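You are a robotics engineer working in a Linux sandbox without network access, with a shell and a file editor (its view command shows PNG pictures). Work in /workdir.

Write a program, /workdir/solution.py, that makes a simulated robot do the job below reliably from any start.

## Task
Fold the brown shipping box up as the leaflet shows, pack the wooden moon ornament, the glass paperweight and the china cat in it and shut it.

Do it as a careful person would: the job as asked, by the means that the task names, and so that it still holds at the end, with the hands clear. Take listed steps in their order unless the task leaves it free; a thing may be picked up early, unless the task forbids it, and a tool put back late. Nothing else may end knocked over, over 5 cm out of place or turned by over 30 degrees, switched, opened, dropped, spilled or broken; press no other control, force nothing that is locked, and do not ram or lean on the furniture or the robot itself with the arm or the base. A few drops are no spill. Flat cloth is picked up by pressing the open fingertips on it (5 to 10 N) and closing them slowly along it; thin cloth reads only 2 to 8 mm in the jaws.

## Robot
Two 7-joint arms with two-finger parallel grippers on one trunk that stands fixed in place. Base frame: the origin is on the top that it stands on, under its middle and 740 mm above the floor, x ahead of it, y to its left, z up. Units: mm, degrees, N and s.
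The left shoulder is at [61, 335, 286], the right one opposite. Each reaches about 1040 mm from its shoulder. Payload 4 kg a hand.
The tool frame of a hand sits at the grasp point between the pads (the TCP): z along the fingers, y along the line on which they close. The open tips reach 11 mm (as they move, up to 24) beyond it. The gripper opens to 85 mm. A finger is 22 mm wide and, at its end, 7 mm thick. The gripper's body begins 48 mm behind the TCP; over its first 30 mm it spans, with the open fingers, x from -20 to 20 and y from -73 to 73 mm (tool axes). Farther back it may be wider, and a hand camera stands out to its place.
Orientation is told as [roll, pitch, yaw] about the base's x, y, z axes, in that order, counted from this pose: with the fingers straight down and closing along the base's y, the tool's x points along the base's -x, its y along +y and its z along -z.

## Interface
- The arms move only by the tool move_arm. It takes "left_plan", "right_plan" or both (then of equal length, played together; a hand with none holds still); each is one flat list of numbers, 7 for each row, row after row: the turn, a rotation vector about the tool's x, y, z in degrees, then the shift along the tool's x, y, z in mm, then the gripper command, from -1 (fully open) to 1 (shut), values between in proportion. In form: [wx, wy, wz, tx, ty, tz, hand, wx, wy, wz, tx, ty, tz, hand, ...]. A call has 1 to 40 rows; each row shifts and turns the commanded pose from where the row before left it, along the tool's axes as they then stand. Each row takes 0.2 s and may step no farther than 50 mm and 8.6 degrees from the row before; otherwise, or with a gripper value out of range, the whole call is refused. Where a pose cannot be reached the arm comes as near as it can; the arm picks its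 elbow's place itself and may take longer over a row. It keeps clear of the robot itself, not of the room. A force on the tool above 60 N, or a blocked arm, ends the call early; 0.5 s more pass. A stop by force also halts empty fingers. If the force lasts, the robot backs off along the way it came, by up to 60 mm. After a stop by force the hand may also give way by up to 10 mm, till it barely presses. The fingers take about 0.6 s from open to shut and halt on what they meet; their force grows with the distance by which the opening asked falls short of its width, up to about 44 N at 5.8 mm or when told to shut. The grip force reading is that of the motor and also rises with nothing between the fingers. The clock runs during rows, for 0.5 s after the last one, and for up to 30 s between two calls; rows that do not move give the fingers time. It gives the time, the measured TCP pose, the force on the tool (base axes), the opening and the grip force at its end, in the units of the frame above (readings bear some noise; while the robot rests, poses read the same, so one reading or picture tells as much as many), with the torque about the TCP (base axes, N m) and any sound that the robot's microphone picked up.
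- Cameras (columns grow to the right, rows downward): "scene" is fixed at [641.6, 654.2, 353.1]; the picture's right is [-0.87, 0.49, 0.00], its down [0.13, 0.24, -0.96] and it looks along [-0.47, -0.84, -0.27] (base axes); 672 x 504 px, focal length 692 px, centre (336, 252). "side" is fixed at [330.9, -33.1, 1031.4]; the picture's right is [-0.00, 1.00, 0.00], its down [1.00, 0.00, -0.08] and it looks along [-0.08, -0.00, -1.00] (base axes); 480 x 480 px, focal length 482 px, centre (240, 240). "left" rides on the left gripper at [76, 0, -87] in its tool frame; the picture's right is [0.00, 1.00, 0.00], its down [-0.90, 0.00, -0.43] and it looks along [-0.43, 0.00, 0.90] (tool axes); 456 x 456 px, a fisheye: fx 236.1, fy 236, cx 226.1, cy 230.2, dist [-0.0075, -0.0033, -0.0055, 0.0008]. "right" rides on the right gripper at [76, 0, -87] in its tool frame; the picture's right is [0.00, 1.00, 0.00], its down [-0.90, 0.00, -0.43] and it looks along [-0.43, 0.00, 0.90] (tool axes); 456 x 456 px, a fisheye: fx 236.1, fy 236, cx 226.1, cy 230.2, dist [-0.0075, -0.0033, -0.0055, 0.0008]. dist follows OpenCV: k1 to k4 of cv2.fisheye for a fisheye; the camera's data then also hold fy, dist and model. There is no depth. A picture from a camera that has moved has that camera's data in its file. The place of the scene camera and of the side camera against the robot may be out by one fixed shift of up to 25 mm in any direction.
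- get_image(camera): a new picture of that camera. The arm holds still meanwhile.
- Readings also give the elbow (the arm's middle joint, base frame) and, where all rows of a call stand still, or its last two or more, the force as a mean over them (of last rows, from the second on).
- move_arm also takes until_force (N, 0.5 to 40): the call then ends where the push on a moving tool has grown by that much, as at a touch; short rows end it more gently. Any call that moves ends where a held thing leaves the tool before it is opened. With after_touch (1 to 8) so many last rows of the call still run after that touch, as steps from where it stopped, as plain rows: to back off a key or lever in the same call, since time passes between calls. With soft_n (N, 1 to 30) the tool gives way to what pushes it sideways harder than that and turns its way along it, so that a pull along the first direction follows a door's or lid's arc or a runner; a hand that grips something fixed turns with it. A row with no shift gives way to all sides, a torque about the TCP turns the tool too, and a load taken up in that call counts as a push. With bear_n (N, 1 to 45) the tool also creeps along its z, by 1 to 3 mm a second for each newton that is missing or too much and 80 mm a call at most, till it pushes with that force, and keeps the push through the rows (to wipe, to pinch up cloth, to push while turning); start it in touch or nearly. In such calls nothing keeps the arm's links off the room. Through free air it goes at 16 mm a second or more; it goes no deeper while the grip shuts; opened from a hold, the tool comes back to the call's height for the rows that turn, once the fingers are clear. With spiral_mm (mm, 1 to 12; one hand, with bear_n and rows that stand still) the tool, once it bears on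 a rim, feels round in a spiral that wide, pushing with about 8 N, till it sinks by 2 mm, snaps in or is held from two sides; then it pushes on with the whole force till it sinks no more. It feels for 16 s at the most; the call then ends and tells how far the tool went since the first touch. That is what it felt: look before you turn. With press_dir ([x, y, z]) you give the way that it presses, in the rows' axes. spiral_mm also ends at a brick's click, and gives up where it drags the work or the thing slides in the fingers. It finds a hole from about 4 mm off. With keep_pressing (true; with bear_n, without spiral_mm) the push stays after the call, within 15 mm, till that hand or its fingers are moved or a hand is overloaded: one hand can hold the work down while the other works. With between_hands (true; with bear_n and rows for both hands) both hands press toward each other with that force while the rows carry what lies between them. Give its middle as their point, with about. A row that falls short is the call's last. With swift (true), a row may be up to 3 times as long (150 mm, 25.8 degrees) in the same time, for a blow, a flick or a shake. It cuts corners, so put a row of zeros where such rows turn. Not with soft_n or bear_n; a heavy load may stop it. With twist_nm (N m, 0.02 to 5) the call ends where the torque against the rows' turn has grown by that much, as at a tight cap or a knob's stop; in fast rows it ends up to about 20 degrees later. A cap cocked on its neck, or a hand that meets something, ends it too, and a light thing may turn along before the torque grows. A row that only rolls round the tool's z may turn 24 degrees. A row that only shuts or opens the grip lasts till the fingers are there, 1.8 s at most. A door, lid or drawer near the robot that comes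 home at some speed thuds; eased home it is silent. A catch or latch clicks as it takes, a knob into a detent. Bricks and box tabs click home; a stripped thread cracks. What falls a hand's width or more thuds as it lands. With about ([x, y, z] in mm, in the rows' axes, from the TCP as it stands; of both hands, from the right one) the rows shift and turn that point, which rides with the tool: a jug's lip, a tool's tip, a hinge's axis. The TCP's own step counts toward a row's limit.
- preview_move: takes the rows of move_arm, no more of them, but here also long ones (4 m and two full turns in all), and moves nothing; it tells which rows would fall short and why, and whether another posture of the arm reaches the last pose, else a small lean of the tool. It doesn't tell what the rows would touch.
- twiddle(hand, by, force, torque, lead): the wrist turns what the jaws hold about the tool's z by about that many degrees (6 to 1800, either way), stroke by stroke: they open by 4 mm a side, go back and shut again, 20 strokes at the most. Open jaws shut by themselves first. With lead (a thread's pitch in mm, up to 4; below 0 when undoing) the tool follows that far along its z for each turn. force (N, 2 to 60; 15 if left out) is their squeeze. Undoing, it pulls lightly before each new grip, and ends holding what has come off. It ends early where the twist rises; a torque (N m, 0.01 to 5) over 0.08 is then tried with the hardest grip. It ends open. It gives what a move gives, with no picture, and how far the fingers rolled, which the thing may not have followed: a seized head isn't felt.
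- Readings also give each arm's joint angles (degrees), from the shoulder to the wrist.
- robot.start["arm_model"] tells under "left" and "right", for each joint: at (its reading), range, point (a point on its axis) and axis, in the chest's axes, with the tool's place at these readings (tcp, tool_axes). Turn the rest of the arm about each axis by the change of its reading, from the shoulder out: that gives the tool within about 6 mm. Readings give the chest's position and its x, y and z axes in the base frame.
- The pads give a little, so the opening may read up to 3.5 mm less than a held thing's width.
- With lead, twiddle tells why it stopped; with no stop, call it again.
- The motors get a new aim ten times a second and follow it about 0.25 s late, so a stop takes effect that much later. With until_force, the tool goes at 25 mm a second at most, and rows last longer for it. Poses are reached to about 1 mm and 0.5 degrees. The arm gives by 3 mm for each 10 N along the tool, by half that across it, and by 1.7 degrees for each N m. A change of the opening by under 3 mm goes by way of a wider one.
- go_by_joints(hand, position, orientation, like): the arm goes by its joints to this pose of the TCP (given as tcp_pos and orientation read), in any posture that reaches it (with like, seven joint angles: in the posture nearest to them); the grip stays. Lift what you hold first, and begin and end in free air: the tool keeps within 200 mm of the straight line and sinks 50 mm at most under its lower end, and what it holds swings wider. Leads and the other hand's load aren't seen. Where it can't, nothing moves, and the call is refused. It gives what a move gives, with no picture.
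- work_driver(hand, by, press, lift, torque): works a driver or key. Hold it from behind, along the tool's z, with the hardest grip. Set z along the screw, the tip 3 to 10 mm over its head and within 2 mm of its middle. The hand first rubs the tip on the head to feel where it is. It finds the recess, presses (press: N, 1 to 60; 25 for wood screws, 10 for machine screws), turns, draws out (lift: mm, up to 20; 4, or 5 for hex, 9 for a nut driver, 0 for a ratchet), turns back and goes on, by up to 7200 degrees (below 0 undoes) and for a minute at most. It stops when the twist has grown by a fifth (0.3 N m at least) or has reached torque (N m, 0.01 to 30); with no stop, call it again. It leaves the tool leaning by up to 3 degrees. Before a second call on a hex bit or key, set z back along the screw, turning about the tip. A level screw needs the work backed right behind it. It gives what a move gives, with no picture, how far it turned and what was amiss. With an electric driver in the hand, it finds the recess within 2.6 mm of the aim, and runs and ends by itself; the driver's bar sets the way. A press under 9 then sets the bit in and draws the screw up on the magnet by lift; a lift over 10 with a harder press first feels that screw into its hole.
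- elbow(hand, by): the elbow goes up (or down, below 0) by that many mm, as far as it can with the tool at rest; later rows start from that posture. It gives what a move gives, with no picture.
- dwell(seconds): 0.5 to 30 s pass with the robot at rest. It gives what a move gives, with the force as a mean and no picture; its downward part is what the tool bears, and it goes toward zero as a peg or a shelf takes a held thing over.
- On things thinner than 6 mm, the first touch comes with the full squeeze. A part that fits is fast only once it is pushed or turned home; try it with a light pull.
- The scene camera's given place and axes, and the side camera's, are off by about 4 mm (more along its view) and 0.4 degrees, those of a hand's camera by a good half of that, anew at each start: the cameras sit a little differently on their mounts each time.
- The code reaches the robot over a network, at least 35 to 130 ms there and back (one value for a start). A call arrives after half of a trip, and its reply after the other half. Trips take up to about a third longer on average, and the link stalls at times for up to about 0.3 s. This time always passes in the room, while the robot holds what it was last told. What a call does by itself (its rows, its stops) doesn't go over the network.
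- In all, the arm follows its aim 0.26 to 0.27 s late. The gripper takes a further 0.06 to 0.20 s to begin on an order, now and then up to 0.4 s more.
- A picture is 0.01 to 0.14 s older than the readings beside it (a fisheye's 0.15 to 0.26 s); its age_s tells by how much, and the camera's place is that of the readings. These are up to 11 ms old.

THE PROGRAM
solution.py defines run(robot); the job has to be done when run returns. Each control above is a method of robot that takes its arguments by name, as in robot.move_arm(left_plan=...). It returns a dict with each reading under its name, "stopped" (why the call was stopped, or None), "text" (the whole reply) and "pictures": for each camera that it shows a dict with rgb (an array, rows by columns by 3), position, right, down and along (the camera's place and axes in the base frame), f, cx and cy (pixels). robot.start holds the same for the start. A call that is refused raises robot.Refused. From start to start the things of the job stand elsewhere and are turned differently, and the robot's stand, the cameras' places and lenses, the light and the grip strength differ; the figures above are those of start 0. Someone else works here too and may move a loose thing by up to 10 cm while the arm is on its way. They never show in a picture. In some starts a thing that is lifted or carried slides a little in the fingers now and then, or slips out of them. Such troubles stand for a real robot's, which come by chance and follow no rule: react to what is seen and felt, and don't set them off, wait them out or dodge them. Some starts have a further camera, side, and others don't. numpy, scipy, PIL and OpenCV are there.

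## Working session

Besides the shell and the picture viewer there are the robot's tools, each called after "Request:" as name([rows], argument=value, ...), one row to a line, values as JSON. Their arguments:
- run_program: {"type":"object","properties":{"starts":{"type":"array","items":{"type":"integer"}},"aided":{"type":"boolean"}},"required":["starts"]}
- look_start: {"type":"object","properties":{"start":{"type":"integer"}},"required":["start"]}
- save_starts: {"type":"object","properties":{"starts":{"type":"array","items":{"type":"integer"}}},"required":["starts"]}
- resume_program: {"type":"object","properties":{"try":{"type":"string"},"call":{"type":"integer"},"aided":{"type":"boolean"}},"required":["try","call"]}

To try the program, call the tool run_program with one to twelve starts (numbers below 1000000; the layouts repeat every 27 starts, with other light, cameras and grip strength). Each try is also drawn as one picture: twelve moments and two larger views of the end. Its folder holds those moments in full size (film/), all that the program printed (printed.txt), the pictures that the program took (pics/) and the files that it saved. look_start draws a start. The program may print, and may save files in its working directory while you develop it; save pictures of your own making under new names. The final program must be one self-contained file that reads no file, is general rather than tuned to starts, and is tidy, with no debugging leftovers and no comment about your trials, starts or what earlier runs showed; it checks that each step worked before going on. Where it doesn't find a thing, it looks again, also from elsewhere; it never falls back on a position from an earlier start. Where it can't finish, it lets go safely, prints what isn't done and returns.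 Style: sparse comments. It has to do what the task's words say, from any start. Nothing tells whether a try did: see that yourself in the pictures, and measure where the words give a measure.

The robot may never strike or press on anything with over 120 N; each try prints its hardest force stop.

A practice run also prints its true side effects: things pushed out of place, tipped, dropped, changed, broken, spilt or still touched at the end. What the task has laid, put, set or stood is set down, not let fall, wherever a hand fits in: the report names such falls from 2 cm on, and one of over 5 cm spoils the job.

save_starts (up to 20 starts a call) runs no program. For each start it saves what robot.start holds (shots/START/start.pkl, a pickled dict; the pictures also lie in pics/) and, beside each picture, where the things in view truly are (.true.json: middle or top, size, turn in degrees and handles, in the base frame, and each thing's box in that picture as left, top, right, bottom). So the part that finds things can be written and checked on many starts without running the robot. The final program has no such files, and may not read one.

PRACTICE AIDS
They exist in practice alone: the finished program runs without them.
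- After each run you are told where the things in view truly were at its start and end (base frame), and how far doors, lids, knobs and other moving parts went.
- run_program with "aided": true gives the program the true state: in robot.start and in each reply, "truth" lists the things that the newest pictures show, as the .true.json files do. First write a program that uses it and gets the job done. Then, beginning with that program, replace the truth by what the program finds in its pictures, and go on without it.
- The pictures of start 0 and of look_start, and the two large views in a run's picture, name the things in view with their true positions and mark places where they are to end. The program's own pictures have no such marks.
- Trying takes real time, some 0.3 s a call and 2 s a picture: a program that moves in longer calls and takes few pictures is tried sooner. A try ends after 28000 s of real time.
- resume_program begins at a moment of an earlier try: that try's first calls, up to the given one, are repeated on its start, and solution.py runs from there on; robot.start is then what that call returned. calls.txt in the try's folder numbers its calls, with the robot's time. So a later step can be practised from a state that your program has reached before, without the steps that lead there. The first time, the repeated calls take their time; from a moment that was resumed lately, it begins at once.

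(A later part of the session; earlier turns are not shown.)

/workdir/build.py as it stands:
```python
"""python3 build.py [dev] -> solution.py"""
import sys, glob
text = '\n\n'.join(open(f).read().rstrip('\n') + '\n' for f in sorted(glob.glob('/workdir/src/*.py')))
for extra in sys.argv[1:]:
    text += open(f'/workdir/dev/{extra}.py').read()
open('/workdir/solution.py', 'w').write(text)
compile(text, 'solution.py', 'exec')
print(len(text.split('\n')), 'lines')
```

```bash
cd /workdir; sed -n 1,340p src/g_steps.py
```

```text
# The steps

HOVER = 110


def holding(spots, card):
    ways = styles(spot=spots, yaw=any_yaw(90), lean=leans(20))
    return Role(ways, lambda way: [reach_to((*way.spot, z), way.yaw, way.lean) for z in (HOVER, 3)], card, bears=True)


class Step:
    """A step of the job. The working hand makes the fold while the other holds the box down.

    Subclasses give the name, the crease angles that result, the ways of each hand and the motion.
    """
    result, help, press, hold_height, gap, hover = {}, None, 42, 3, 0, HOVER
    footing = np.array([(x, y, 0) for x in (-60, 60) for y in (-50, 50)], float)

    def prepare(self, before):
        """Works out the card's shapes during the step, from its shape before."""
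        self.before, self.after = before, before.folded(self.result)
        self.swept = np.vstack([shape.raised()[::2] for shape in self.shapes()])

    def shapes(self):
        return [self.before, self.after]

    def card_except(self, *names):
        return self.before.folded(dict.fromkeys(names, 0)).raised()

    @cached_property
    def hands_apart(self):
        if not self.help:
            return AMPLE
        (work, a), (helper, b) = (hand_at(role.p, role.axes, role.gap) for role in (self.work, self.help))
        return np.array([apart(way[:, None, None], a, helper, b).min((0, 2)) for way in work])

    def starts(self, plan):
        """The poses, in the box's frame, from which the two hands begin."""
        return raised_to(self.path(plan.work)[0], self.hover), self.help and raised_to(self.hold_pose(plan.help), HOVER)

    def hold_pose(self, way):
        return reach_to((*way.spot, self.hold_height), way.yaw, way.lean)

    def consider(self, job):
        """Takes in whatever else than the box the step depends on."""

    def attempt(self, job):
        """One go at the step. Returns whether the pictures then show it done."""
        plan = arrange(self, job.box, job.room, job.arms)
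        job.note('plan', step=self.name, plan=plan)
        if min(plan.margin, setting(self, job.box, job.room)) < LEAST:
            raise Trouble('there is no room for it')
        if not job.begin(plan, [pose and job.box.pose(pose) for pose in self.starts(plan)], self.gap):
            raise Trouble('the box was moved')
        try:
            self.perform(job, plan)
            job.box = job.box.folded(self.result)
        except Trouble as trouble:
            print(f'While {self.name}: {trouble}.')
        job.lift_hands(plan.side)
        job.locate(job.look())
        return self.done(job)

    def perform(self, job, plan):
        worker, helper = job.arms[plan.side], job.arms[-plan.side]
        if self.help:
            job.hold(helper, self.hold_pose(plan.help), self.press)
        self.motion(job, worker, plan.work)

    def role(self, ways, card):
        def whole(path):
            return [raised_to(path[0], self.hover), *path, raised_to(path[-1], HOVER)]

        return Role(ways, lambda way: whole(self.path(way)), card, self.gap)


class Crease(Step):
    """Catches a flat panel by its edge, lifts it and bends it far enough to stay at its angle."""

    def __init__(self, name, panel, middle, width, offsets, bend, rest, spots):
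        self.name, self.panel, self.width, self.bend, self.offsets, self.spots = name, panel, width, bend, offsets, spots
        self.result = self.at(rest)
        self.frame = Frame(*middle, bearing(vec(*PANELS[panel][2])))
        self.footing = self.frame.point([(width + 32, 0, 0), (-100, 0, 0)])

    def at(self, angle):
        """The crease angles with the panel at this one. Ears that hang on it get splayed by the table."""
        return {self.panel: angle} | {name: -30 * (angle > 50) for name, panel in PANELS.items() if panel[0] == self.panel}

    def shapes(self):
        return [self.before.folded(self.at(angle)) for angle in (45, 90, self.bend)]

    @cached_property
    def work(self):
        ways = styles(along=self.offsets, yaw={0: 0, 180: .5}, tilt=tilts(12, 22))
        return self.role(ways, self.before.raised())

    @cached_property
    def help(self):
        spots = {tuple(self.frame.point([*spot, 0])[:2]): cost for spot, cost in self.spots.items()}
        return holding(spots, np.vstack([shape.raised() for shape in self.shapes()]))

    def pose(self, way, out, z, lean=6):
        return self.frame.pose(reach_to((out, way.along, z), way.yaw, (-lean, way.tilt), (-11, 0)))

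    def path(self, way):
        end = self.width * cosd(self.bend)
        return [self.pose(way, self.width + 9, 0), self.pose(way, .7 * self.width, .7 * self.width),
                self.pose(way, end, 25, 0), self.pose(way, end, 15, 0)]

    def motion(self, job, arm, way):
        w, k, angle = self.width, self.width / 45.5, job.box.angles[self.panel]
        outward = job.box.axes @ self.frame.axes[:, 0]
        ground = beyond = 0

        def stroke(*points):
            job.move(arm, *[job.box.pose(self.pose(way, out + beyond, z + ground, *lean)) for out, z, *lean in points])

        if angle < 22:
            ground = job.touch(arm, job.box.pose(self.pose(way, w + 9, 0)))
            out = w - 13
            stroke((w + 4, -.5), (w - .5, -1), (w - 6.5, -1.5), (out, -2))
            for _ in range(3):
                lack = 21 - arm.force @ outward
                if lack > 2:
                    out -= min(8, lack)
                    stroke((out, -2))
            give = arm.lag @ outward
            beyond = out + give - w
            job.note('edge', beyond=beyond, give=give, ground=ground, force=arm.force @ outward)
            if arm.force @ outward < 13 or not -16 < beyond < 8:
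                raise Trouble('the finger missed the edge')
            stroke(*[(w * cosd(t) - give * share, w * sind(t) - 2) for t, share in
                     ((3, 1), (6, 1), (10, 1), (14, 1), (18, 1), (22, 1), (26, .95), (31, .85), (36, .75), (42, .6))])
        else:
            stroke((w * cosd(angle) + 14, 60, 3), (w * cosd(angle) + 12, min(29 * k, w * sind(angle) - 10), 3))
        stroke(*[(out * k, 29 * k, lean) for out, lean in ((19, 5), (14, 4), (9, 2), (4, 0), (-2, 0))
                 if out * k < w * cosd(angle) + 10])
        if self.bend > 135:
            out, z = -.85 * w - 10, w * sind(self.bend) + 1
            stroke(*[(u * k, v * k, 0) for u, v in ((-9, 30), (-17, 30), (-27, 28), (-38, 24))],
                   *[(out, max(z, v * k), 0) for v in (20, 13, 0)])
            job.dwell(6)
            stroke(*[(u * k, v * k, 0) for u, v in ((-36, 26), (-23, 34), (-9, 38), (6, 38), (21, 38))])
        else:
            job.dwell(1)
            stroke(*[(out, 24, 0) for out in (6, 12, 20, 30, 40)])

    def done(self, job):
        job.choose([self.at(angle) for angle in range(0, 125, 5)])
        return job.box.angles[self.panel] > (74 if self.bend > 135 else 28)


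class Ear(Step):
    """Sweeps one of the side walls' ears round into the box."""
    press = 15

    def __init__(self, name, panel, across, end):
        self.name, self.panel, self.across, self.end, self.result = name, panel, across, end, {panel: 90}

    def shapes(self):
        return [self.before.folded({self.panel: angle}) for angle in (-35, 30, 90, 150)]

    @cached_property
    def work(self):
        return self.role(styles(yaw=any_yaw(90), lean=leans(14, 26)), self.card_except(self.panel))

    @cached_property
    def help(self):
        spots = {(x, y): abs(x) / 40 for x, y in ((0, 220), (-55, 190), (55, 190), (0, -150), (-60, -150), (60, -150))}
        return holding(spots | {(0, -self.end * 30): 1}, np.vstack([shape.raised() for shape in self.shapes()]))

    def pose(self, way, angle, clear):
        along, behind = vec(-self.across * sind(angle), self.end * cosd(angle)), vec(self.across * cosd(angle), self.end * sind(angle))
        half = np.abs(vec(*behind, 0) @ down(way.yaw)[:, :2]) @ (11, 4.6)
        slant = min(0, behind @ way.lean) * -.3
        spot = vec(self.across * 100, self.end * 73.4) + 40 * along + (1.5 + half + slant + clear) * behind
        return reach_to((*spot, 9 + norm(vec(*way.lean)) / 7), way.yaw, way.lean)

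    def path(self, way):
        return [self.pose(way, angle, 0) for angle in (-50, 20, 90, 150)]

    def motion(self, job, arm, way):
        first = min(job.box.angles[self.panel], 40) - 12

        def stroke(angles, clear):
            job.move(arm, *[job.box.pose(self.pose(way, angle, clear)) for angle in angles])

        start = job.box.pose(self.pose(way, first, 10))
        job.move(arm, raised_to(start, 65), raised_to(start, 30), start, step=20, rest=0)
        stroke([*np.arange(first + 5, 90, 15), *np.linspace(100, 150, 5)], -1)
        job.dwell(3)
        stroke(np.linspace(150, 80, 5), 2)

    def done(self, job):
        return job.measure(self.panel, range(-50, 111, 10)) > 55


def rolled_edge(*angles):
    """Where the free edge of the front's three panels goes as their creases bend: inward and up."""
    slopes, lengths = np.cumsum(angles), vec(45, 6.7, 44)
    return vec(95.7 - lengths @ cosd(slopes), lengths @ sind(slopes))


class FrontUp(Step):
    """One open finger lifts the front's free edge by friction, so that the other gets under it and raises it."""
    name, result, gap = 'raising the front', {'front': 48, 'rim': 2, 'inner': 1}, WIDE
    footing = np.array([(-90, -205, 0), (90, -205, 0), (0, 60, 0)], float)

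    def shapes(self):
        return [self.before.folded({'front': angle}) for angle in (20, 50, 95)]

    @cached_property
    def work(self):
        return self.role(styles(hand={1: 0, -1: 0}, yaw={-90: 0, 90: .5}, lean={0: 0, 10: 4, -10: 6}), ())

    @cached_property
    def help(self):
        spots = {(0, 50): 0, (-40, 50): 1, (40, 50): 1, (0, 25): 0, (-45, 20): 1, (45, 20): 1}
        return holding(spots, np.vstack([shape.raised() for shape in self.shapes()]))

    @staticmethod
    def pose(way, finger, y, z, roll=0, skew=0):
        k = way.hand
        pose = reach_to((0, 0, z), way.yaw, (-k * roll, way.lean), (finger * k * 45.5, 11), OPEN_TIP)
        return Frame(k * (43 + finger * 45.5), y, k * skew).pose(pose)

    def path(self, way):
        return [self.pose(way, 1, -183, 0), self.pose(way, -1, -140, 50), self.pose(way, -1, -76, 64)]

    def motion(self, job, arm, way):
        def stroke(*poses, spin=8):
            job.move(arm, *[job.box.pose(self.pose(way, *pose)) for pose in poses], spin=spin)

        def edge(angles, push, drop=0):
            return vec(push - 171, ground - drop) + rolled_edge(*angles)

        angle = job.box.angles['front']
        if angle < 18:
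            ground = job.touch(arm, job.box.pose(self.pose(way, 1, -183, 0, -1, 4)))
            y = -174
            stroke(*[(1, u, ground - .3, -1, 4) for u in (-180, -177, y)])
            while arm.force @ job.box.axes[:, 1] > -4 and y < -163:
                y += 2
                stroke((1, y, ground - .3, -1, 4))
            force = -arm.force @ job.box.axes[:, 1]
            push = y + 171 + (9 - force) / 1.35
            job.note('front edge', y=y, force=force, push=push, ground=ground)
            stroke((1, *edge((0, 0, 0), push, 1), -1, 4), *[(1, *edge((t, t, t), push), -1, 4) for t in (2, 4, 6)])
            stroke((1, *edge((6, 6, 6), push), 8, 4), spin=5)
            drop = 91 * sind(8)
            stroke((1, *edge((6, 6, 6), push), 8, 0), (-1, *edge((6, 6, 6), push, drop), 8, -3), spin=2)
            stroke((-1, *edge((10, 9, 8), push - .5, drop), 4, -3), (-1, *edge((15, 12, 11), push - .5, drop), 0, -2),
                   *[(-1, *edge((t, 14, 12), push - .5, drop + more)) for t, more in ((22, 0), (30, 0), (40, 3), (50, 8))])
        else:
            y, z = -76.5 - 95 * cosd(angle), max(6, min(64, 95 * sind(angle) - 20))
            stroke((-1, y - 14, 90), (-1, y - 14, z), (-1, y + 8, z))
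        stroke((-1, -112, 68), (-1, -98, 66), (-1, -86, 64), (-1, -76, 64))
        job.dwell(3)
        stroke((-1, -100, 60), (-1, -135, 55), (-1, -165, 55), (-1, -180, 60))

    def done(self, job):
        return job.measure('front', range(0, 91, 8)) > 32


class RollOver(Step):
    """Rolls the front over the ears and down, then presses its rim till the tabs click into the floor."""
    name, result, hover = 'locking the front', {'front': 89, 'rim': 89, 'inner': 90}, 120

    def shapes(self):
        return [self.before, self.before.folded({'front': 92, 'rim': 20}), self.before.folded({'front': 90, 'rim': 90}), self.after]

    @cached_property
    def work(self):
        return self.role(styles(x={0: 0, 15: 1.5, -15: 1.5}, yaw={-90: 0, 90: .5}, tilt=tilts(12, 24)), ())

    @cached_property
    def help(self):
        spots = {(0, 58): 0, (-40, 55): 1, (40, 55): 1, (0, 100): 3}
        return holding(spots, np.vstack([shape.raised() for shape in self.shapes()]))

    @staticmethod
    def pose(way, y, z, lean=0):
        return reach_to((way.x, y, z), way.yaw, (way.tilt, lean), (0, -11))

    def path(self, way):
        return [self.pose(way, -186, 62), self.pose(way, -92, 84), self.pose(way, -36, 68),
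                self.pose(way, -40, 32), self.pose(way, -55, 14, 8), self.pose(way, -70, 12, 12)]

    def motion(self, job, arm, way):
        helper, forward = job.arms[-arm.side], job.box.axes[:, 1]

        def stroke(*points):
            job.move(arm, *[job.box.pose(self.pose(way, *point)) for point in points])

        def arc(angle, radius, push=1):
            return (-72 + radius * cosd(angle) - push * sind(angle),
                    47 + max(0, 2 - angle / 15) - radius * sind(angle) - push * cosd(angle), max(0, angle - 30) / 5)

        if job.box.angles['rim'] < 50:
            angle = job.box.angles['front']
            y, z = -76.5 - 95 * cosd(angle) - 38, min(62, 95 * sind(angle) - 12)
            stroke((y, 100), (y, z), *[point for point in ((-162, 62), (-142, 70)) if point[0] > y],
                   (-122, 78), (-102, 83), (-84, 84), (-70, 80))
            stroke((-58, 73), (-47, 69), (-36, 68))
            stroke((-39, 67), (-43, 66), (-43, 66), (-41.5, 58), (-41.5, 58), (-40.5, 50))
        else:
            stroke((-25, 100), (-25, 60))
        held = helper.pose[0]
        for angle in (30, 60, 90):
            stroke(*[arc(t, 32 + t / 15) for t in (angle - 20, angle - 10, angle)])
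            job.note('roll', angle=angle, force=job.box.axes.T @ arm.force)
            if norm(arm.force) > 32:
                stroke((-30, 60))
                raise Trouble('the inner wall jammed')
        for push in range(7, 45, 5):
            stroke(arc(90, 38, push))
            reached = -72 - push + (arm.lag - helper.pose[0] + held) @ forward
            job.note('push', push=push, reached=reached, force=job.box.axes.T @ arm.force)
            if reached < -71 or norm(arm.force) > 38:
                break
        slid = (helper.pose[0] - held) @ forward
        stroke((-72 + slid, 10, 12), (-62 + slid, 11, 12), (-50 + slid, 14, 10), (-48 + slid, 70))
        clicks = job.clicks
        job.touch(arm, job.box.pose(reach_to((way.x, -73 + slid, 48), way.yaw)), above=14)
        for _ in range(6):
            if arm.force[2] < 27:
                job.move(arm, shifted(arm.aim, -3 * UP))
        job.note('rim', z=tip_of(arm.pose)[2], force=arm.force, clicks=job.clicks - clicks)
        self.seated = tip_of(arm.pose)[2] < 50 and arm.force[2] > 20
        job.box = job.box.folded(self.result)

    def done(self, job):
        if job.measure('front', range(40, 91, 7)) > 80 and job.clicks >= 2:
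            job.box = job.box.folded(self.result)
            return True
        return False


def lid_edge(way, angle, lean, drop=15):
```

```bash
cd /workdir; sed -n 340,700p src/g_steps.py; cat dev/patch.py; cat dev/mock.py dev/mk.sh dev/ed.py dev/lk.py
```

```text
def lid_edge(way, angle, lean, drop=15):
    """A closed hand behind the far edge of the lid, with the back and lid raised as one."""
    return reach_to((way.x, 76.5 + 189 * cosd(angle), 1.5 + 189 * sind(angle) - drop), way.yaw, (way.tilt, lean), (0, -11))


class BackUp(Step):
    """Lifts the lid by its flap, then pushes the back up from behind so that it stays raised."""
    name, result, press, gap = 'raising the back', {'back': 41}, 25, 30

    def shapes(self):
        return [self.before.folded({'back': angle}) for angle in (0, 30, 60, 90)]

    @cached_property
    def work(self):
        return self.role(styles(x={0: 0, 35: 1, -35: 1}, grip={0: 0, 180: 0}, yaw={90: 0, -90: 4}, tilt=tilts(14, 28)), ())

    @cached_property
    def help(self):
        return holding({(0, -20): 0, (-35, -20): .5, (35, -20): .5}, np.vstack([shape.raised() for shape in self.shapes()]))

    @staticmethod
    def pinch(way, angle):
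        p, axes = reach_to((way.x, 261, 20), way.grip, (way.tilt, -8), end=14 * UP)
        hinge = vec(way.x, 76.5, 1.5)
        return hinge + turn(X, angle) @ (p - hinge) * (1 + angle / 1500), turn(X, .9 * angle) @ axes

    def path(self, way):
        return [self.pinch(way, 0), self.pinch(way, 36), lid_edge(way, 5, 0), lid_edge(way, 50, 8), lid_edge(way, 94, 16)]

    def motion(self, job, arm, way):
        def stroke(*poses, **options):
            job.move(arm, *[job.box.pose(pose) for pose in poses], **options)

        angle = job.box.angles['back']
        if angle < 6:
            stroke(raised_to(self.pinch(way, 0), 55), self.pinch(way, 0), step=15, rest=0)
            job.grip(arm, 0)
            if not 1 < arm.gap < 7:
                job.grip(arm, self.gap)
                raise Trouble('the fingers missed the flap')
            stroke(*[self.pinch(way, t) for t in range(4, 37, 4)])
            job.dwell(3)
            stroke(*[self.pinch(way, t) for t in range(32, 15, -4)])
            job.grip(arm, self.gap)
            job.move(arm, shifted(arm.aim, -55 * arm.aim[1][:, 2]), rest=0)
            angle = 7
        start = shifted(lid_edge(way, angle, 0), 16 * Y)
        arm.opening = 0
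        job.travel({arm: job.box.pose(raised_to(start, 110 + 2 * angle))})
        stroke(start, *[lid_edge(way, t, max(0, t - 40) / 3.4) for t in (7, 12, 17, 23, 30, 40, 50, 60, 70, 80, 88, 94) if t >= angle], step=30)
        job.dwell(5)
        stroke(*[lid_edge(way, t, max(0, t - 40) / 4) for t in (80, 70, 60, 50, 40, 32)], shifted(lid_edge(way, 32, 0), vec(0, 20, 70)))

    def done(self, job):
        return job.measure('back', range(0, 71, 5)) > 28


class Pack(Step):
    """Takes an ornament and sets it down in the box. The hand keeps its lean, so the ornament stays upright."""
    gap, LEANS = 70, tilts(12, 24, 34, 44)

    def __init__(self, ornament):
        self.name, self.ornament = f'packing the {ornament.name}', ornament

    @staticmethod
    def grasp(frame, yaw, lean, z):
        return frame.pose(reach_to((0, 0, z + 13 + abs(lean) / 7), yaw, toward(yaw, lean), end=10 * UP))

    @cached_property
    def work(self):
        slot = Frame(*self.ornament.slot, 0)
        ways = styles(yaw=any_yaw(180 if abs(slot.origin[0]) > 20 else 90), lean=self.LEANS)
        return Role(ways, lambda way: [self.grasp(slot, way.yaw, way.lean, z) for z in (65, 3)], self.before.raised(), self.gap)

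    def consider(self, job):
        """Finds each arm's best grasp for each lean, with the ornament where it now stands."""
        place, turns = self.ornament.place, self.ornament.turns
        if place:
            skews = {yaw: abs(wrap(yaw * 360 / turns)) * turns / 360 * (turns > 10) for yaw in range(0, 360, 15)}
            ways = styles(yaw={yaw: min(skew / 4, 9) for yaw, skew in skews.items() if skew < 20 or turns > 90}, lean=dict.fromkeys(self.LEANS, 0))
            role = Role(ways, lambda way: [self.grasp(place, way.yaw, way.lean, z) for z in (85, 0)], gap=self.gap, with_box=False)
            job.update_room(self.ornament)
            self.grasps = {}
            for side, arm in job.arms.items():
                rated = role.rate(side, None, job.room, arm)
                order = (rated.margins - rated.costs).argsort()
                best = {role.ways[k].lean: (role.ways[k].yaw, rated.margins[k] - role.ways[k].cost) for k in order}
                self.grasps[side] = {lean: yaw for lean, (yaw, _) in best.items()}
                self.work.limits[side] = vec(*[best[way.lean][1] for way in self.work.ways])
            job.update_room()

    def free_slot(self, job):
        others = [job.box.local(other.place.origin)[:2] for other in job.ornaments if other.packed]
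        slots = vec(*product(range(-60, 61, 4), range(-22, 39, 6)))
        room = np.min([np.full(len(slots), 62), *(norm(slots - other) for other in others)], 0)
        return slots[(room - norm(slots - self.ornament.slot) / 20).argmax()]

    def approach(self, job):
        """Brings an open hand over the ornament, as often as it turns out to stand elsewhere."""
        ornament = self.ornament
        for _ in range(4):
            expected = ornament.place or job.search(ornament)
            self.consider(job)
            plan = arrange(self, job.box, job.room, job.arms)
            job.note('carry', plan=plan, yaw=plan.margin > LEAST and self.grasps[plan.side][plan.work.lean])
            if plan.margin < LEAST:
                raise Trouble('no hand can get at it')
            arm, yaw = job.arms[plan.side], self.grasps[plan.side][plan.work.lean]
            arm.opening = 78
            job.travel({job.arms[-plan.side]: parking(-plan.side)[plan.help.spot], arm: self.grasp(expected, yaw, plan.work.lean, 85)})
            place = job.sight(ornament, job.look(arm))
            if place and norm(place.origin - expected.origin) < 20:
                turned = wrap((place.yaw - expected.yaw) * 360 / ornament.turns) * ornament.turns / 360
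                if abs(turned) < 16:
                    return plan, Frame(*place.origin[:2], expected.yaw + turned * (ornament.turns > 10) + yaw)
        raise Trouble('it was not where it was last seen')

    def take(self, job, arm, spot, lean):
        ornament = self.ornament
        job.move(arm, self.grasp(spot, 0, lean, 42), step=25)
        if not job.sight(ornament, job.look(arm)) or norm(ornament.place.origin - spot.origin) > 9:
            raise Trouble('it was moved')
        if job.move(arm, self.grasp(spot, 0, lean, 0), step=5, until_force=5):
            raise Trouble('a finger came down on something')
        job.grip(arm, 0)
        job.note('grasp', gap=arm.gap, force=arm.force)
        if not ornament.width - 7 < arm.gap < 62:
            raise Trouble('the fingers missed it')
        arm.carrying = True
        job.update_room(ornament)
        job.move(arm, self.grasp(spot, 0, lean, 16), step=8)

    def attempt(self, job):
        plan, spot = self.approach(job)
        arm, way, slot = job.arms[plan.side], plan.work, self.free_slot(job)

        def setting(z):
            return self.grasp(job.box.inner(*slot, 0), way.yaw, way.lean, z + 3)

        try:
            self.take(job, arm, spot, way.lean)
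            width = arm.gap
            for _ in range(3):
                job.travel({arm: setting(62)})
                if arm.gap < width - 8:
                    raise Trouble('it slipped out of the fingers')
                if job.locate(job.look()) < 10:
                    break
            job.move(arm, setting(62), setting(22), step=15, rest=1)
            job.move(arm, setting(-6), step=3, until_force=2.5)
            job.note('set', z=arm.pose[0][2] - setting(0)[0][2], gap=arm.gap)
            self.ornament.place, arm.carrying = job.box.inner(*slot, way.yaw), False
            job.grip(arm, width + 12)
            job.move(arm, setting(20), setting(100), step=20)
        except Trouble as trouble:
            print(f'While {self.name}: {trouble}.')
            job.put_down(arm)
            job.lift(arm, HOVER)
        job.locate(job.look())
        return self.done(job)

    def done(self, job):
        place = self.ornament.place and job.sight(self.ornament, job.views)
        x, y = job.box.local(place.origin)[:2] if place else (999, 999)
        self.ornament.packed = abs(x) < 70 and -40 < y < 52
        job.update_room()
        return self.ornament.packed


class Preclose(Step):
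    """Bends the lid over the box, up to where its wings would meet the sides, so that its crease takes a set."""
    name, result, press, hold_height, hover = 'creasing the lid', {'back': 49, 'lid': 28}, 20, 48, 170

    def shapes(self):
        return [self.before, self.before.folded({'back': 80}), self.before.folded({'back': 90, 'lid': 50})]

    @cached_property
    def work(self):
        return self.role(styles(x={0: 0, 30: 1, -30: 1}, yaw={90: 0, -90: 4}, tilt=tilts(14, 28)), ())

    @cached_property
    def help(self):
        ways = styles(x={0: 0, 45: .5, -45: .5}, yaw={-90: 0}, tilt=tilts(15, 28), lean={-4: 2, -12: 0, -22: 1})
        return Role(ways, lambda way: [raised_to(self.hold_pose(way), HOVER), self.hold_pose(way)])

    def hold_pose(self, way):
        return reach_to((way.x, -74, 48), way.yaw, (way.tilt, way.lean), (0, 11))

    @staticmethod
    def on_lid(way, slope):
        return reach_to((way.x, 78 - 120 * cosd(slope) + 1.5 * sind(slope), 46.5 + 120 * sind(slope) + 1.5 * cosd(slope)),
                        way.yaw, (way.tilt, 15), (0, -11))

    def path(self, way):
        return [shifted(lid_edge(way, 30, 0), 14 * Y), lid_edge(way, 70, 12), self.on_lid(way, 80), self.on_lid(way, 40)]

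    def motion(self, job, arm, way):
        def stroke(*poses):
            job.move(arm, *[job.box.pose(pose) for pose in poses])

        stroke(self.path(way)[0], *[lid_edge(way, t, t / 6) for t in (40, 50, 60, 70, 80)],
               *[self.on_lid(way, slope) for slope in (95, 85, 75, 65, 55, 48, 43, 39)])
        job.dwell(6)
        stroke(*[self.on_lid(way, slope) for slope in (45, 55, 65, 75, 85, 95, 105)], lid_edge(way, 60, 10),
               shifted(lid_edge(way, 60, 10), vec(0, 20, 60)))

    def done(self, job):
        job.measure('lid', range(0, 51, 6))
        return job.box.angles['back'] + job.box.angles['lid'] > 58


class TuckWings(Step):
    """Both hands squeeze the wings in and carry the lid down till the wings are inside the walls."""
    name, result, hover = 'tucking the wings in', {'back': 76, 'lid': 76, 'wing+': 88, 'wing-': 88}, 190

    def shapes(self):
        return [self.before, self.before.folded({'back': 75, 'lid': 45}), self.after]

    def hand(self, across):
        return self.role(styles(across={across: 0}, yaw={0: 0, 180: 0}, tilt=tilts(16, 30)), ())

    work = cached_property(lambda self: self.hand(1))
    help = cached_property(lambda self: self.hand(-1))

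    @staticmethod
    def pose(way, back, lid, half, depth, tilt, lean):
        slope, k = back + lid, way.across
        y, z = vec(76.5, 1.5) + toward(back, 45) + toward(slope, 92) + toward(slope + 90, depth)
        p, axes = reach_to((0, 0, 0), way.yaw, (lean * k, 0), (-11 * k, 0))
        pitch = turn(X, -np.clip(tilt + way.tilt, -36, 36))
        return vec(k * half, y, z) + pitch @ p, pitch @ axes

    def path(self, way):
        return [self.pose(way, 49, 28, 138, 0, -23, 3), self.pose(way, 49, 28, 95, 17, -23, 14),
                self.pose(way, 80, 45, 95, 17, -5, 14), self.pose(way, 90, 74, 95, 17, 0, 14), self.pose(way, 90, 74, 115, 17, 0, 14)]

    def starts(self, plan):
        return [raised_to(self.path(way)[0], self.hover) for way in (plan.work, plan.help)]

    def perform(self, job, plan):
        ways = {job.arms[plan.side]: plan.work, job.arms[-plan.side]: plan.help}
        back, lid = job.box.angles['back'], job.box.angles['lid']
        wing, tilt = min(job.box.angles['wing+'], job.box.angles['wing-'], 50) - 5, max(-30, min(0, 54 - back - lid))

        def stroke(*points, step=45):
            job.play({arm: between(arm.aim, [job.box.pose(self.pose(way, *point)) for point in points], step) for arm, way in ways.items()})
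            job.note('tuck', at=points[-1], forces=[job.box.axes.T @ arm.force for arm in ways])

        def depth(angle):
            return 15 - 37.4 * (1 - sind(angle))

        stroke((back, lid, 108 + 37.4 * cosd(wing), depth(wing), tilt, 3), step=20)
        stroke(*[(back, lid, 96 + 37.4 * cosd(t) - 3.5 * k, depth(t), tilt, 3)
                 for k, t in zip(np.linspace(0, 1, 9), np.linspace(wing, 90, 9))])
        half = 92.5
        stroke((back, lid, half, 17, tilt, 14))
        for _ in range(2):
            half = 95.3 - np.mean([way.across * arm.lag @ job.box.axes[:, 0] for arm, way in ways.items()])
            stroke((back, lid, half, 17, tilt, 14))
        if min(way.across * arm.force @ job.box.axes[:, 0] for arm, way in ways.items()) < 2:
            stroke((back, lid, 135, 10, tilt, 8))
            raise Trouble('the fingers missed the wings')
        stroke(*[(back + (90 - back) * k, lid + (48 - lid) * k, half, 17, tilt * (1 - k), 14) for k in np.linspace(0, 1, 15)[1:]])
        for angle in (54, 60, 66, 74):
            stroke((90, angle - 3, half, 17, 0, 14), (90, angle, half, 17, 0, 14))
            if sum(arm.force[2] for arm in ways) > 14:
                break
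        stroke(*[(90, angle, out, 17, 0, 14) for out in (96, 102, 115)])

    def done(self, job):
        return job.choose([self.after.angles, self.before.angles]) == 0


class Shut(Step):
    """Presses the lid home."""
    name, result, hover = 'shutting the lid', {'back': 90, 'lid': 91}, 150

    @cached_property
    def work(self):
        return self.role(styles(yaw=any_yaw(45), lean=leans(15)), ())

    @staticmethod
    def pose(way, z):
        return reach_to((0, -40, z + norm(vec(*way.lean)) / 7), way.yaw, way.lean)

    def path(self, way):
        return [self.pose(way, 120), self.pose(way, 45)]

    def motion(self, job, arm, way):
        job.move(arm, job.box.pose(self.pose(way, 120)), job.box.pose(self.pose(way, 85)), step=15)
        for z in (75, 65, 58, 52, 47, 43):
            job.move(arm, job.box.pose(self.pose(way, z)), step=5)
            job.note('shut', z=z, force=arm.force)
            if arm.force[2] > 12:
                break
        self.home = job.box.pose(self.pose(way, 49))[0][2] > arm.pose[0][2]
        job.dwell(3)
        job.move(arm, shifted(arm.aim, 25 * UP), step=5)

    def done(self, job):
        return self.home and job.choose([self.after.angles, self.before.angles]) == 0


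def all_steps(things):
    """The job's steps, in groups within which the order is free."""
    floor = {(x, y): (159 + x) / 25 + abs(y) / 40 for x in (-159, -125, -99) for y in (0, 45, -45)}
    lid = {(-140, 0): 0, (-140, -45): 1, (-140, 35): 1, (-110, -50): 2, (-110, 35): 2}
    walls = [Crease(f'folding the {name} side up', 'side' + tag, (99 * s, 0), 45.5, {0: 0, 35: 2, -35: 2}, 156, 87, floor)
             for name, tag, s in (('right', '+', 1), ('left', '-', -1))]
    ears = [Ear(f'folding the {name} {end} ear in', f'{end} ear{tag}', s, e)
            for end, e in (('front', -1), ('back', 1)) for name, tag, s in (('right', '+', 1), ('left', '-', -1))]
    wings = [Crease(f'creasing the {name} wing', 'wing' + tag, (94.6 * s, 207), 37.4, {0: 0, 20: 1.5, -20: 1.5}, 92, 46,
                    {(u, v * s): cost for (u, v), cost in lid.items()}) for name, tag, s in (('right', '+', 1), ('left', '-', -1))]
    flap = Crease('creasing the flap', 'flap', (0, 264.6), 38.4, {0: 0, 40: 1, -40: 1}, 171, 98,
                  {(-125, 0): 0, (-125, 45): 1, (-125, -45): 1})
    groups = [walls, ears, [FrontUp()], [RollOver()], wings + [flap], [BackUp()], *([Pack(thing)] for thing in things),
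              [Preclose()], [TuckWings()], [Shut()]]
    shape = Box(0, 0, 0)
    for group in groups:
        before, shape = shape, shape.folded({name: angle for step in group for name, angle in step.result.items()})
        for step in group:
            step.prepare(shape.folded({name: before.angles[name] for name in step.result}))
    return groups


# ---- development only ----
import pickle as _pickle, time as _time, builtins as _builtins, traceback as _tb
_LOG = open('log.txt', 'a')
_B = 'brown shipping box'
_SHORT = {'right side':'RS','left side':'LS','right front ear':'RFE','left front ear':'LFE','right back ear':'RBE','left back ear':'LBE','front wall':'FW','wall top':'WT','inner wall':'IW','back wall':'BW','lid':'LID','lid flap':'FL','right lid wing':'RW','left lid wing':'LW'}
_MINE = dict(zip(['side+','side-','front ear+','front ear-','back ear+','back ear-','front','rim','inner','back','lid','flap','wing+','wing-'], _SHORT.values()))
_S = SimpleNamespace(truth={}, calls=0, time=0, looks=0, job=None)
def _take(r):
    t = r.get('truth') or ()
    for x in (t['things'] if isinstance(t, dict) else t): _S.truth[x['name']] = x
def _fmt(v):
    if isinstance(v, Box): return '[%.0f %.0f %.1f' % tuple(v.place) + ''.join(f' {k}={v.angles[n]:.0f}' for n, k in _MINE.items() if abs(v.angles[n]) > .7) + ']'
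    if isinstance(v, Frame): return '[%.0f %.0f %.0f]' % (*v.origin[:2], v.yaw)
    if isinstance(v, SimpleNamespace): return '{' + ' '.join(f'{k}={_fmt(x)}' for k, x in vars(v).items() if k != 'cost') + '}'
    if isinstance(v, (float, np.floating)): return f'{v:.2f}' if abs(v) < 1 else f'{v:.1f}' if abs(v) < 60 else f'{v:.0f}'
    if isinstance(v, (tuple, list, np.ndarray)): return '(' + ','.join(f'{x:.0f}' if isinstance(x, (float, np.floating)) else _fmt(x) for x in v) + ')'
    return str(v)
def _log(*a):
    _LOG.write(f'#{_S.calls} {_S.time:.0f}s ' + ' '.join(map(str, a)) + '\n'); _LOG.flush()
def print(*a):
    _log('PRINT', *a); _builtins.print(*a)
def _true():
    t = _S.truth.get(_B)
    if not t: return ''
    H = {_SHORT[n[19:]]: u['now'] for n, u in _S.truth.items() if n.startswith(_B) and 'now' in u and n[19:] in _SHORT}
    return 'TRUE [%.0f %.0f %.1f' % (*t['centre'][:2], t['yaw']) + (f" tilt={t['tilt']}" if t['tilt'] else '') + ''.join(f' {k}={H[k]:.0f}' for k in _SHORT.values() if abs(H.get(k, 0)) > .7) + ']'
def _note(self, tag, **k):
    extra = ''
    if tag in ('locate', 'tuck', 'roll', 'push', 'rim', 'shut', 'survey'): extra = _true()
    if tag == 'sight' and k['name'] in _S.truth: t = _S.truth[k['name']]; extra = f"TRUE {t['centre']} {t['yaw']} {t['tilt']}"
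    _log(tag, *[f'{n}={_fmt(v)}' for n, v in k.items()], extra)
Job.note = _note
_call = Hands.call
def _logged_call(self, control, **a):
    r = _call(self, control, **a)
    _S.job = self; _S.calls += control != 'preview_move' or 1; _S.time = r.get('time_s', _S.time)
    _take(r)
    if r.get('stopped') and 'changed by as much' not in r['stopped']: _log('STOP', r['stopped'])
    for l in r['text'].split('\n'):
        if l.startswith('heard') or ('short by' in l and shortfalls({'text': l}) and max(m for _, m in shortfalls({'text': l})) > 3): _log(control, l[:260])
    return r
Hands.call = _logged_call
_look = Hands.look
def _saved_look(self, *arms):
    views = _look(self, *arms); _S.looks += 1
    pics = [(dict(v.lens, rgb=cv2.imencode('.png', v.lens['rgb'])[1]), [a.name for a in self.arms.values() if a.camera is v.camera][0], v.camera.mount, v.camera.table, np.packbits(v.clear)) for v in views]
    box = self.box and (self.box.place, self.box.angles)
    _pickle.dump(dict(pics=pics, box=box, truth=dict(_S.truth), call=_S.calls, poses={a.name: a.pose for a in self.arms.values()}), open('look%03d.pkl' % _S.calls, 'wb'))
    return views
Hands.look = _saved_look
def _saved_attempt(step, self):
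    state = dict(box=(self.box.place, self.box.angles), step=step.name, clicks=self.clicks, cams={s: (a.camera.mount, a.camera.table) for s, a in self.arms.items()},
                 things=[(o.place and (*o.place.origin[:2], o.place.yaw), o.packed) for o in self.ornaments], arms={s: (a.aim, a.opening, a.pressing) for s, a in self.arms.items()})
    _pickle.dump(state, open('state%03d.pkl' % _S.calls, 'wb'))
    ok = type(step)._attempt(step, self); _log('DONE' if ok else 'FAILED', step.name, _fmt(self.box), _true()); return ok
for _c in (Step, Pack): _c._attempt, _c.attempt = _c.attempt, _saved_attempt
_survey = Job.survey
def _saved_survey(self):
    _survey(self)
    self.note('survey', box=self.box, front=self.room.front, things=[o.place for o in self.ornaments], true=[_S.truth.get(o.name, {}).get('centre', ()) for o in self.ornaments])
    _pickle.dump(dict(things=np.clip(self.room.things / 2, 0, 255).astype(np.uint8), front=self.room.front, box=self.box.place, ornaments=[o.place and (*o.place.origin[:2], o.place.yaw) for o in self.ornaments]), open('room.pkl', 'wb'))
Job.survey = _saved_survey
_run = run
def run(robot):
    _take(robot.start)
    try: _run(robot)
    except Exception: _log('CRASH', _tb.format_exc()); raise
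    _log('END', _true(), 'cpu', round(_time.process_time()))
"""Kinematic dry run of the planner on saved surveys: python3 mock.py 29 35"""
from tv import *
G=use('a_base','b_model','c_sight','d_room','e_robot','f_plan','g_steps','h_job'); globals().update(G)
np.set_printoptions(precision=0,suppress=True,linewidth=200)
import os
def fmt(v):
    if isinstance(v,SimpleNamespace): return '{'+' '.join(f'{k}={fmt(x)}' for k,x in vars(v).items() if k!='cost')+'}'
    if isinstance(v,(float,np.floating)): return f'{v:.0f}'
    if isinstance(v,(tuple,list,np.ndarray)): return '('+','.join(fmt(x) for x in v)+')'
    return str(v)
class Mock(Job):
    def __init__(s,start):
        D,T=sv.load(start); s.start=start
        super().__init__(SimpleNamespace(start=D[-1][2])); s.rows=0; s.worst={}; s.quiet=set(); s.log=[]
    def survey(s):
        f=f'/tmp/sv{s.start}.pkl'
        V,T,cams=survey_views(G,s.start); t=T['brown shipping box']; s.box=Box(*t['centre'][:2],t['yaw']); learn_table_colour(V,s.box)
        for o in s.ornaments: o.place=Frame(*T[o.name]['centre'][:2],T[o.name]['yaw'])
        if os.environ.get('AWAY'):
            s.room.map(V,s.box,[o.place.origin for o in s.ornaments])
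            for o,p in zip(s.ornaments,eval(os.environ['AWAY'])): o.place=Frame(*p,0)
            s.update_room()
        else: s.room.map(V,s.box,[o.place.origin for o in s.ornaments])
        s.trail=[s.box]; s.spots=[o.place.origin for o in s.ornaments]
    def note(s,tag,**k):
        if tag in ('plan','place','slide','carry'): s.log.append(f'{tag} '+' '.join(fmt(v) for v in k.values()) if tag!='slide' or '-v' in sys.argv else f"slide   {fmt(k['stop'])} m{k['plan'].margin:.0f}")
        if tag in('plan','carry'): s.step=k.get('step',len(s.log)); s.margins=getattr(s,'margins',[])+[round(k['plan'].margin)]
        if tag=='slide': s.trail.append(s.box.moved(k['stop']))
    def play(s,paths,rest=2,**o):
        n=max(map(len,paths.values())); s.rows+=n+rest+3
        for a,p in paths.items():
            for (u,A),(v,B) in zip([a.aim]+p,p): assert norm(v-u)<50 and norm(twist(A,B))<8.6,(norm(v-u),norm(twist(A,B)))
            m,C,r=s.room.margin(a.side,*stacked(p),a.gap); b=s.arms[-a.side]
            if b not in paths: m=np.minimum(m,apart(C,r,*b.spheres()))
            key=getattr(s,'step','-')
            if m.min()<-12 and '-v' in sys.argv: k=m.argmin(); d=s.room.distance(C[k])-r; s.log.append(f'LOW {a.name} {m.min():.0f} at {fmt(tip_of(p[k]))} {k}/{len(p)} room {d.min():.0f}@{d.argmin()} slack {arm_at(a.side,*p[k],0)[2]:.0f} {sys._getframe(1).f_code.co_name} {sys._getframe(2).f_code.co_name}')
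            s.worst[key]=min(s.worst.get(key,99),m.min())
            a.aim=a.pose=p[-1]; a.elbow=arm_at(a.side,*a.pose,0)[0][-3]; a.gap=a.opening if not a.carrying else a.gap
        return False
    def touch(s,a,pose,**k): s.move(a,pose); return 0
    def grip(s,a,g):
        a.opening=g; a.gap=g or (46 if tip_of(a.aim)[2]<15 else 3)
    def dwell(s,t): s.rows+=5*t
    def routes(s,legs,card):
        r=super().routes(legs,card)
        if not r and '-v' in sys.argv: s.log.append('NOROUTE '+' '.join(f'{a.name} {fmt(as_state(a.side,a.aim))}->{fmt(as_state(a.side,p))}' for a,p in legs))
        return r
    def reaches(s,p): return True
    def look(s,*a): return []
    def locate(s,v,far=False): return 0
    def sight(s,o,v): return o.place
def _perform(step,s,plan):
    w,h=s.arms[plan.side],s.arms[-plan.side]
    if isinstance(step,TuckWings): s.play({a:between(a.aim,[s.box.pose(p) for p in step.path(y)]) for a,y in ((w,plan.work),(h,plan.help))}); return
    if step.help: s.move(h,s.box.pose(step.hold_pose(plan.help)))
    s.move(w,*[s.box.pose(p) for p in step.path(plan.work)])
for c in (Crease,Ear,FrontUp,RollOver,BackUp,Preclose,TuckWings,Shut): c.perform=_perform; c.done=lambda s,j:True
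if __name__=='__main__':
    verbose='-v' in sys.argv
    for st in [int(a) for a in sys.argv[1:] if a!='-v']:
        t0=time.time(); j=Mock(st); G['Job']=lambda r:j; print('==',st,st%27); run(None)
        if verbose: print('\n'.join(j.log))
        else: print('\n'.join(l for l in j.log if l.startswith(('place','slide'))).replace('\nslide  ',' >')[:1200])
        from plot import plot; cv2.imwrite(f'/tmp/mock{st}.png',plot(G,j.room,j.trail,j.spots,f'{st} L{st%27}'))
        print('margins',j.margins); print('worst',[round(v) for v in j.worst.values()],'rows',j.rows,'cpu',round(time.time()-t0))
# usage: mk.sh starts... ; runs the dry run on two CPUs
cd /workdir/dev; export OMP_NUM_THREADS=1 OPENBLAS_NUM_THREADS=1
echo "$@" | tr ' ' '\n' | xargs -P2 -I{} sh -c 'timeout 500 python3 mock.py {} > /tmp/mock{}.txt 2>&1'
for s in "$@"; do cut -c1-170 /tmp/mock$s.txt | uniq; done
def sub(p,old,new,cnt=1):
    p='/workdir/src/'+p+'.py' if '/' not in p else p
    s=open(p).read(); assert old in s,(p,old); open(p,'w').write(s.replace(old,new,cnt))
def span(p,a,b,new):
    p='/workdir/src/'+p+'.py' if '/' not in p else p
    s=open(p).read(); i=s.index(a); j=s.index(b,i) if b else len(s); open(p,'w').write(s[:i]+new+s[j:])
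"""python3 lk.py RUN call call ... : looks with the true (green) and believed (red) box"""
from tv import *
import numpy as np, cv2, glob
G=use('a_base','b_model','c_sight','d_room'); globals().update(G)
B='brown shipping box'
LONG={'side+':'right side','side-':'left side','front ear+':'right front ear','front ear-':'left front ear','back ear+':'right back ear','back ear-':'left back ear','front':'front wall','rim':'wall top','inner':'inner wall','back':'back wall','lid':'lid','flap':'lid flap','wing+':'right lid wing','wing-':'left lid wing'}
def true_box(T):
    if B not in T: return None
    return Box(*T[B]['centre'][:2],T[B]['yaw'],{k:T.get(B+' '+n,{}).get('now',0) for k,n in LONG.items()})
def load(run,call):
    D=pickle.load(open(glob.glob(f'/workdir/runs/{run}*/look{int(call):03d}.pkl')[0],'rb')); V=[]
    for pic,name,mount,table,clear in D['pics']:
        pic=dict(pic,rgb=cv2.imdecode(pic['rgb'],1)); c=Camera(); c.mount,c.table=mount,table
        v=View(pic,c,np.array([[0,0,-9000,1.]])); v.clear=np.unpackbits(clear)[:v.clear.size].reshape(v.clear.shape)>0; v.name=name; V.append(v)
    return V,true_box(D['truth']),D['box'] and Box(*D['box'][0],D['box'][1]),D
def draw(v,boxes=(),k=2):
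    im=cv2.resize(v.lens['rgb'][...,::-1],None,fx=k,fy=k,interpolation=cv2.INTER_CUBIC).copy()
    for b,c in boxes:
        if b:
            for o in b.outlines().values():
                for p in v.project(o): cv2.circle(im,tuple(int(x) for x in (p+.5)*k),1,c,-1)
    return im
if __name__=='__main__':
    ims=[];L=[]
    for c in sys.argv[2:]:
        plain=c.endswith('p'); c=c.rstrip('p'); V,t,b,D=load(sys.argv[1],c)
        for v in V: ims.append(draw(v,[] if plain else [(t,(0,255,0)),(b,(0,0,255))])); L.append(f'{c} {v.name}')
    mont(ims,'/workdir/m1.png',min(len(ims),4) if len(ims)!=6 else 3,600 if len(ims) in(3,6) else 470 if len(ims)>2 else 900,L)
```

```bash
cd /workdir; python3 build.py patch; cat last.sh; cat mont.py
```

```text
2050 lines
cd /workdir; date; for d in $(ls -d runs/* | tail -${1:-1}); do echo $d; cat $d/log.txt; done
import sys, cv2, numpy as np
def mont(files, out, cols=4, w=480, labels=None):
    ims=[]
    for i,f in enumerate(files):
        im=cv2.imread(f) if isinstance(f,str) else f
        if im is None: im=np.zeros((100,100,3),np.uint8)
        h=int(im.shape[0]*w/im.shape[1]); im=cv2.resize(im,(w,h),interpolation=cv2.INTER_AREA if w<im.shape[1] else cv2.INTER_CUBIC)
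        if labels: cv2.putText(im,str(labels[i]),(4,16),0,0.55,(0,255,255),2)
        ims.append(im)
    H=max(i.shape[0] for i in ims)
    ims=[np.pad(i,((0,H-i.shape[0]),(0,0),(0,0))) for i in ims]
    while len(ims)%cols: ims.append(np.zeros_like(ims[0]))
    cv2.imwrite(out,np.vstack([np.hstack(ims[i:i+cols]) for i in range(0,len(ims),cols)]))
if __name__=='__main__':
    import os
    mont(sys.argv[4:],sys.argv[1],int(sys.argv[2]),int(sys.argv[3]),[os.path.basename(f)[:-4] for f in sys.argv[4:]])
```

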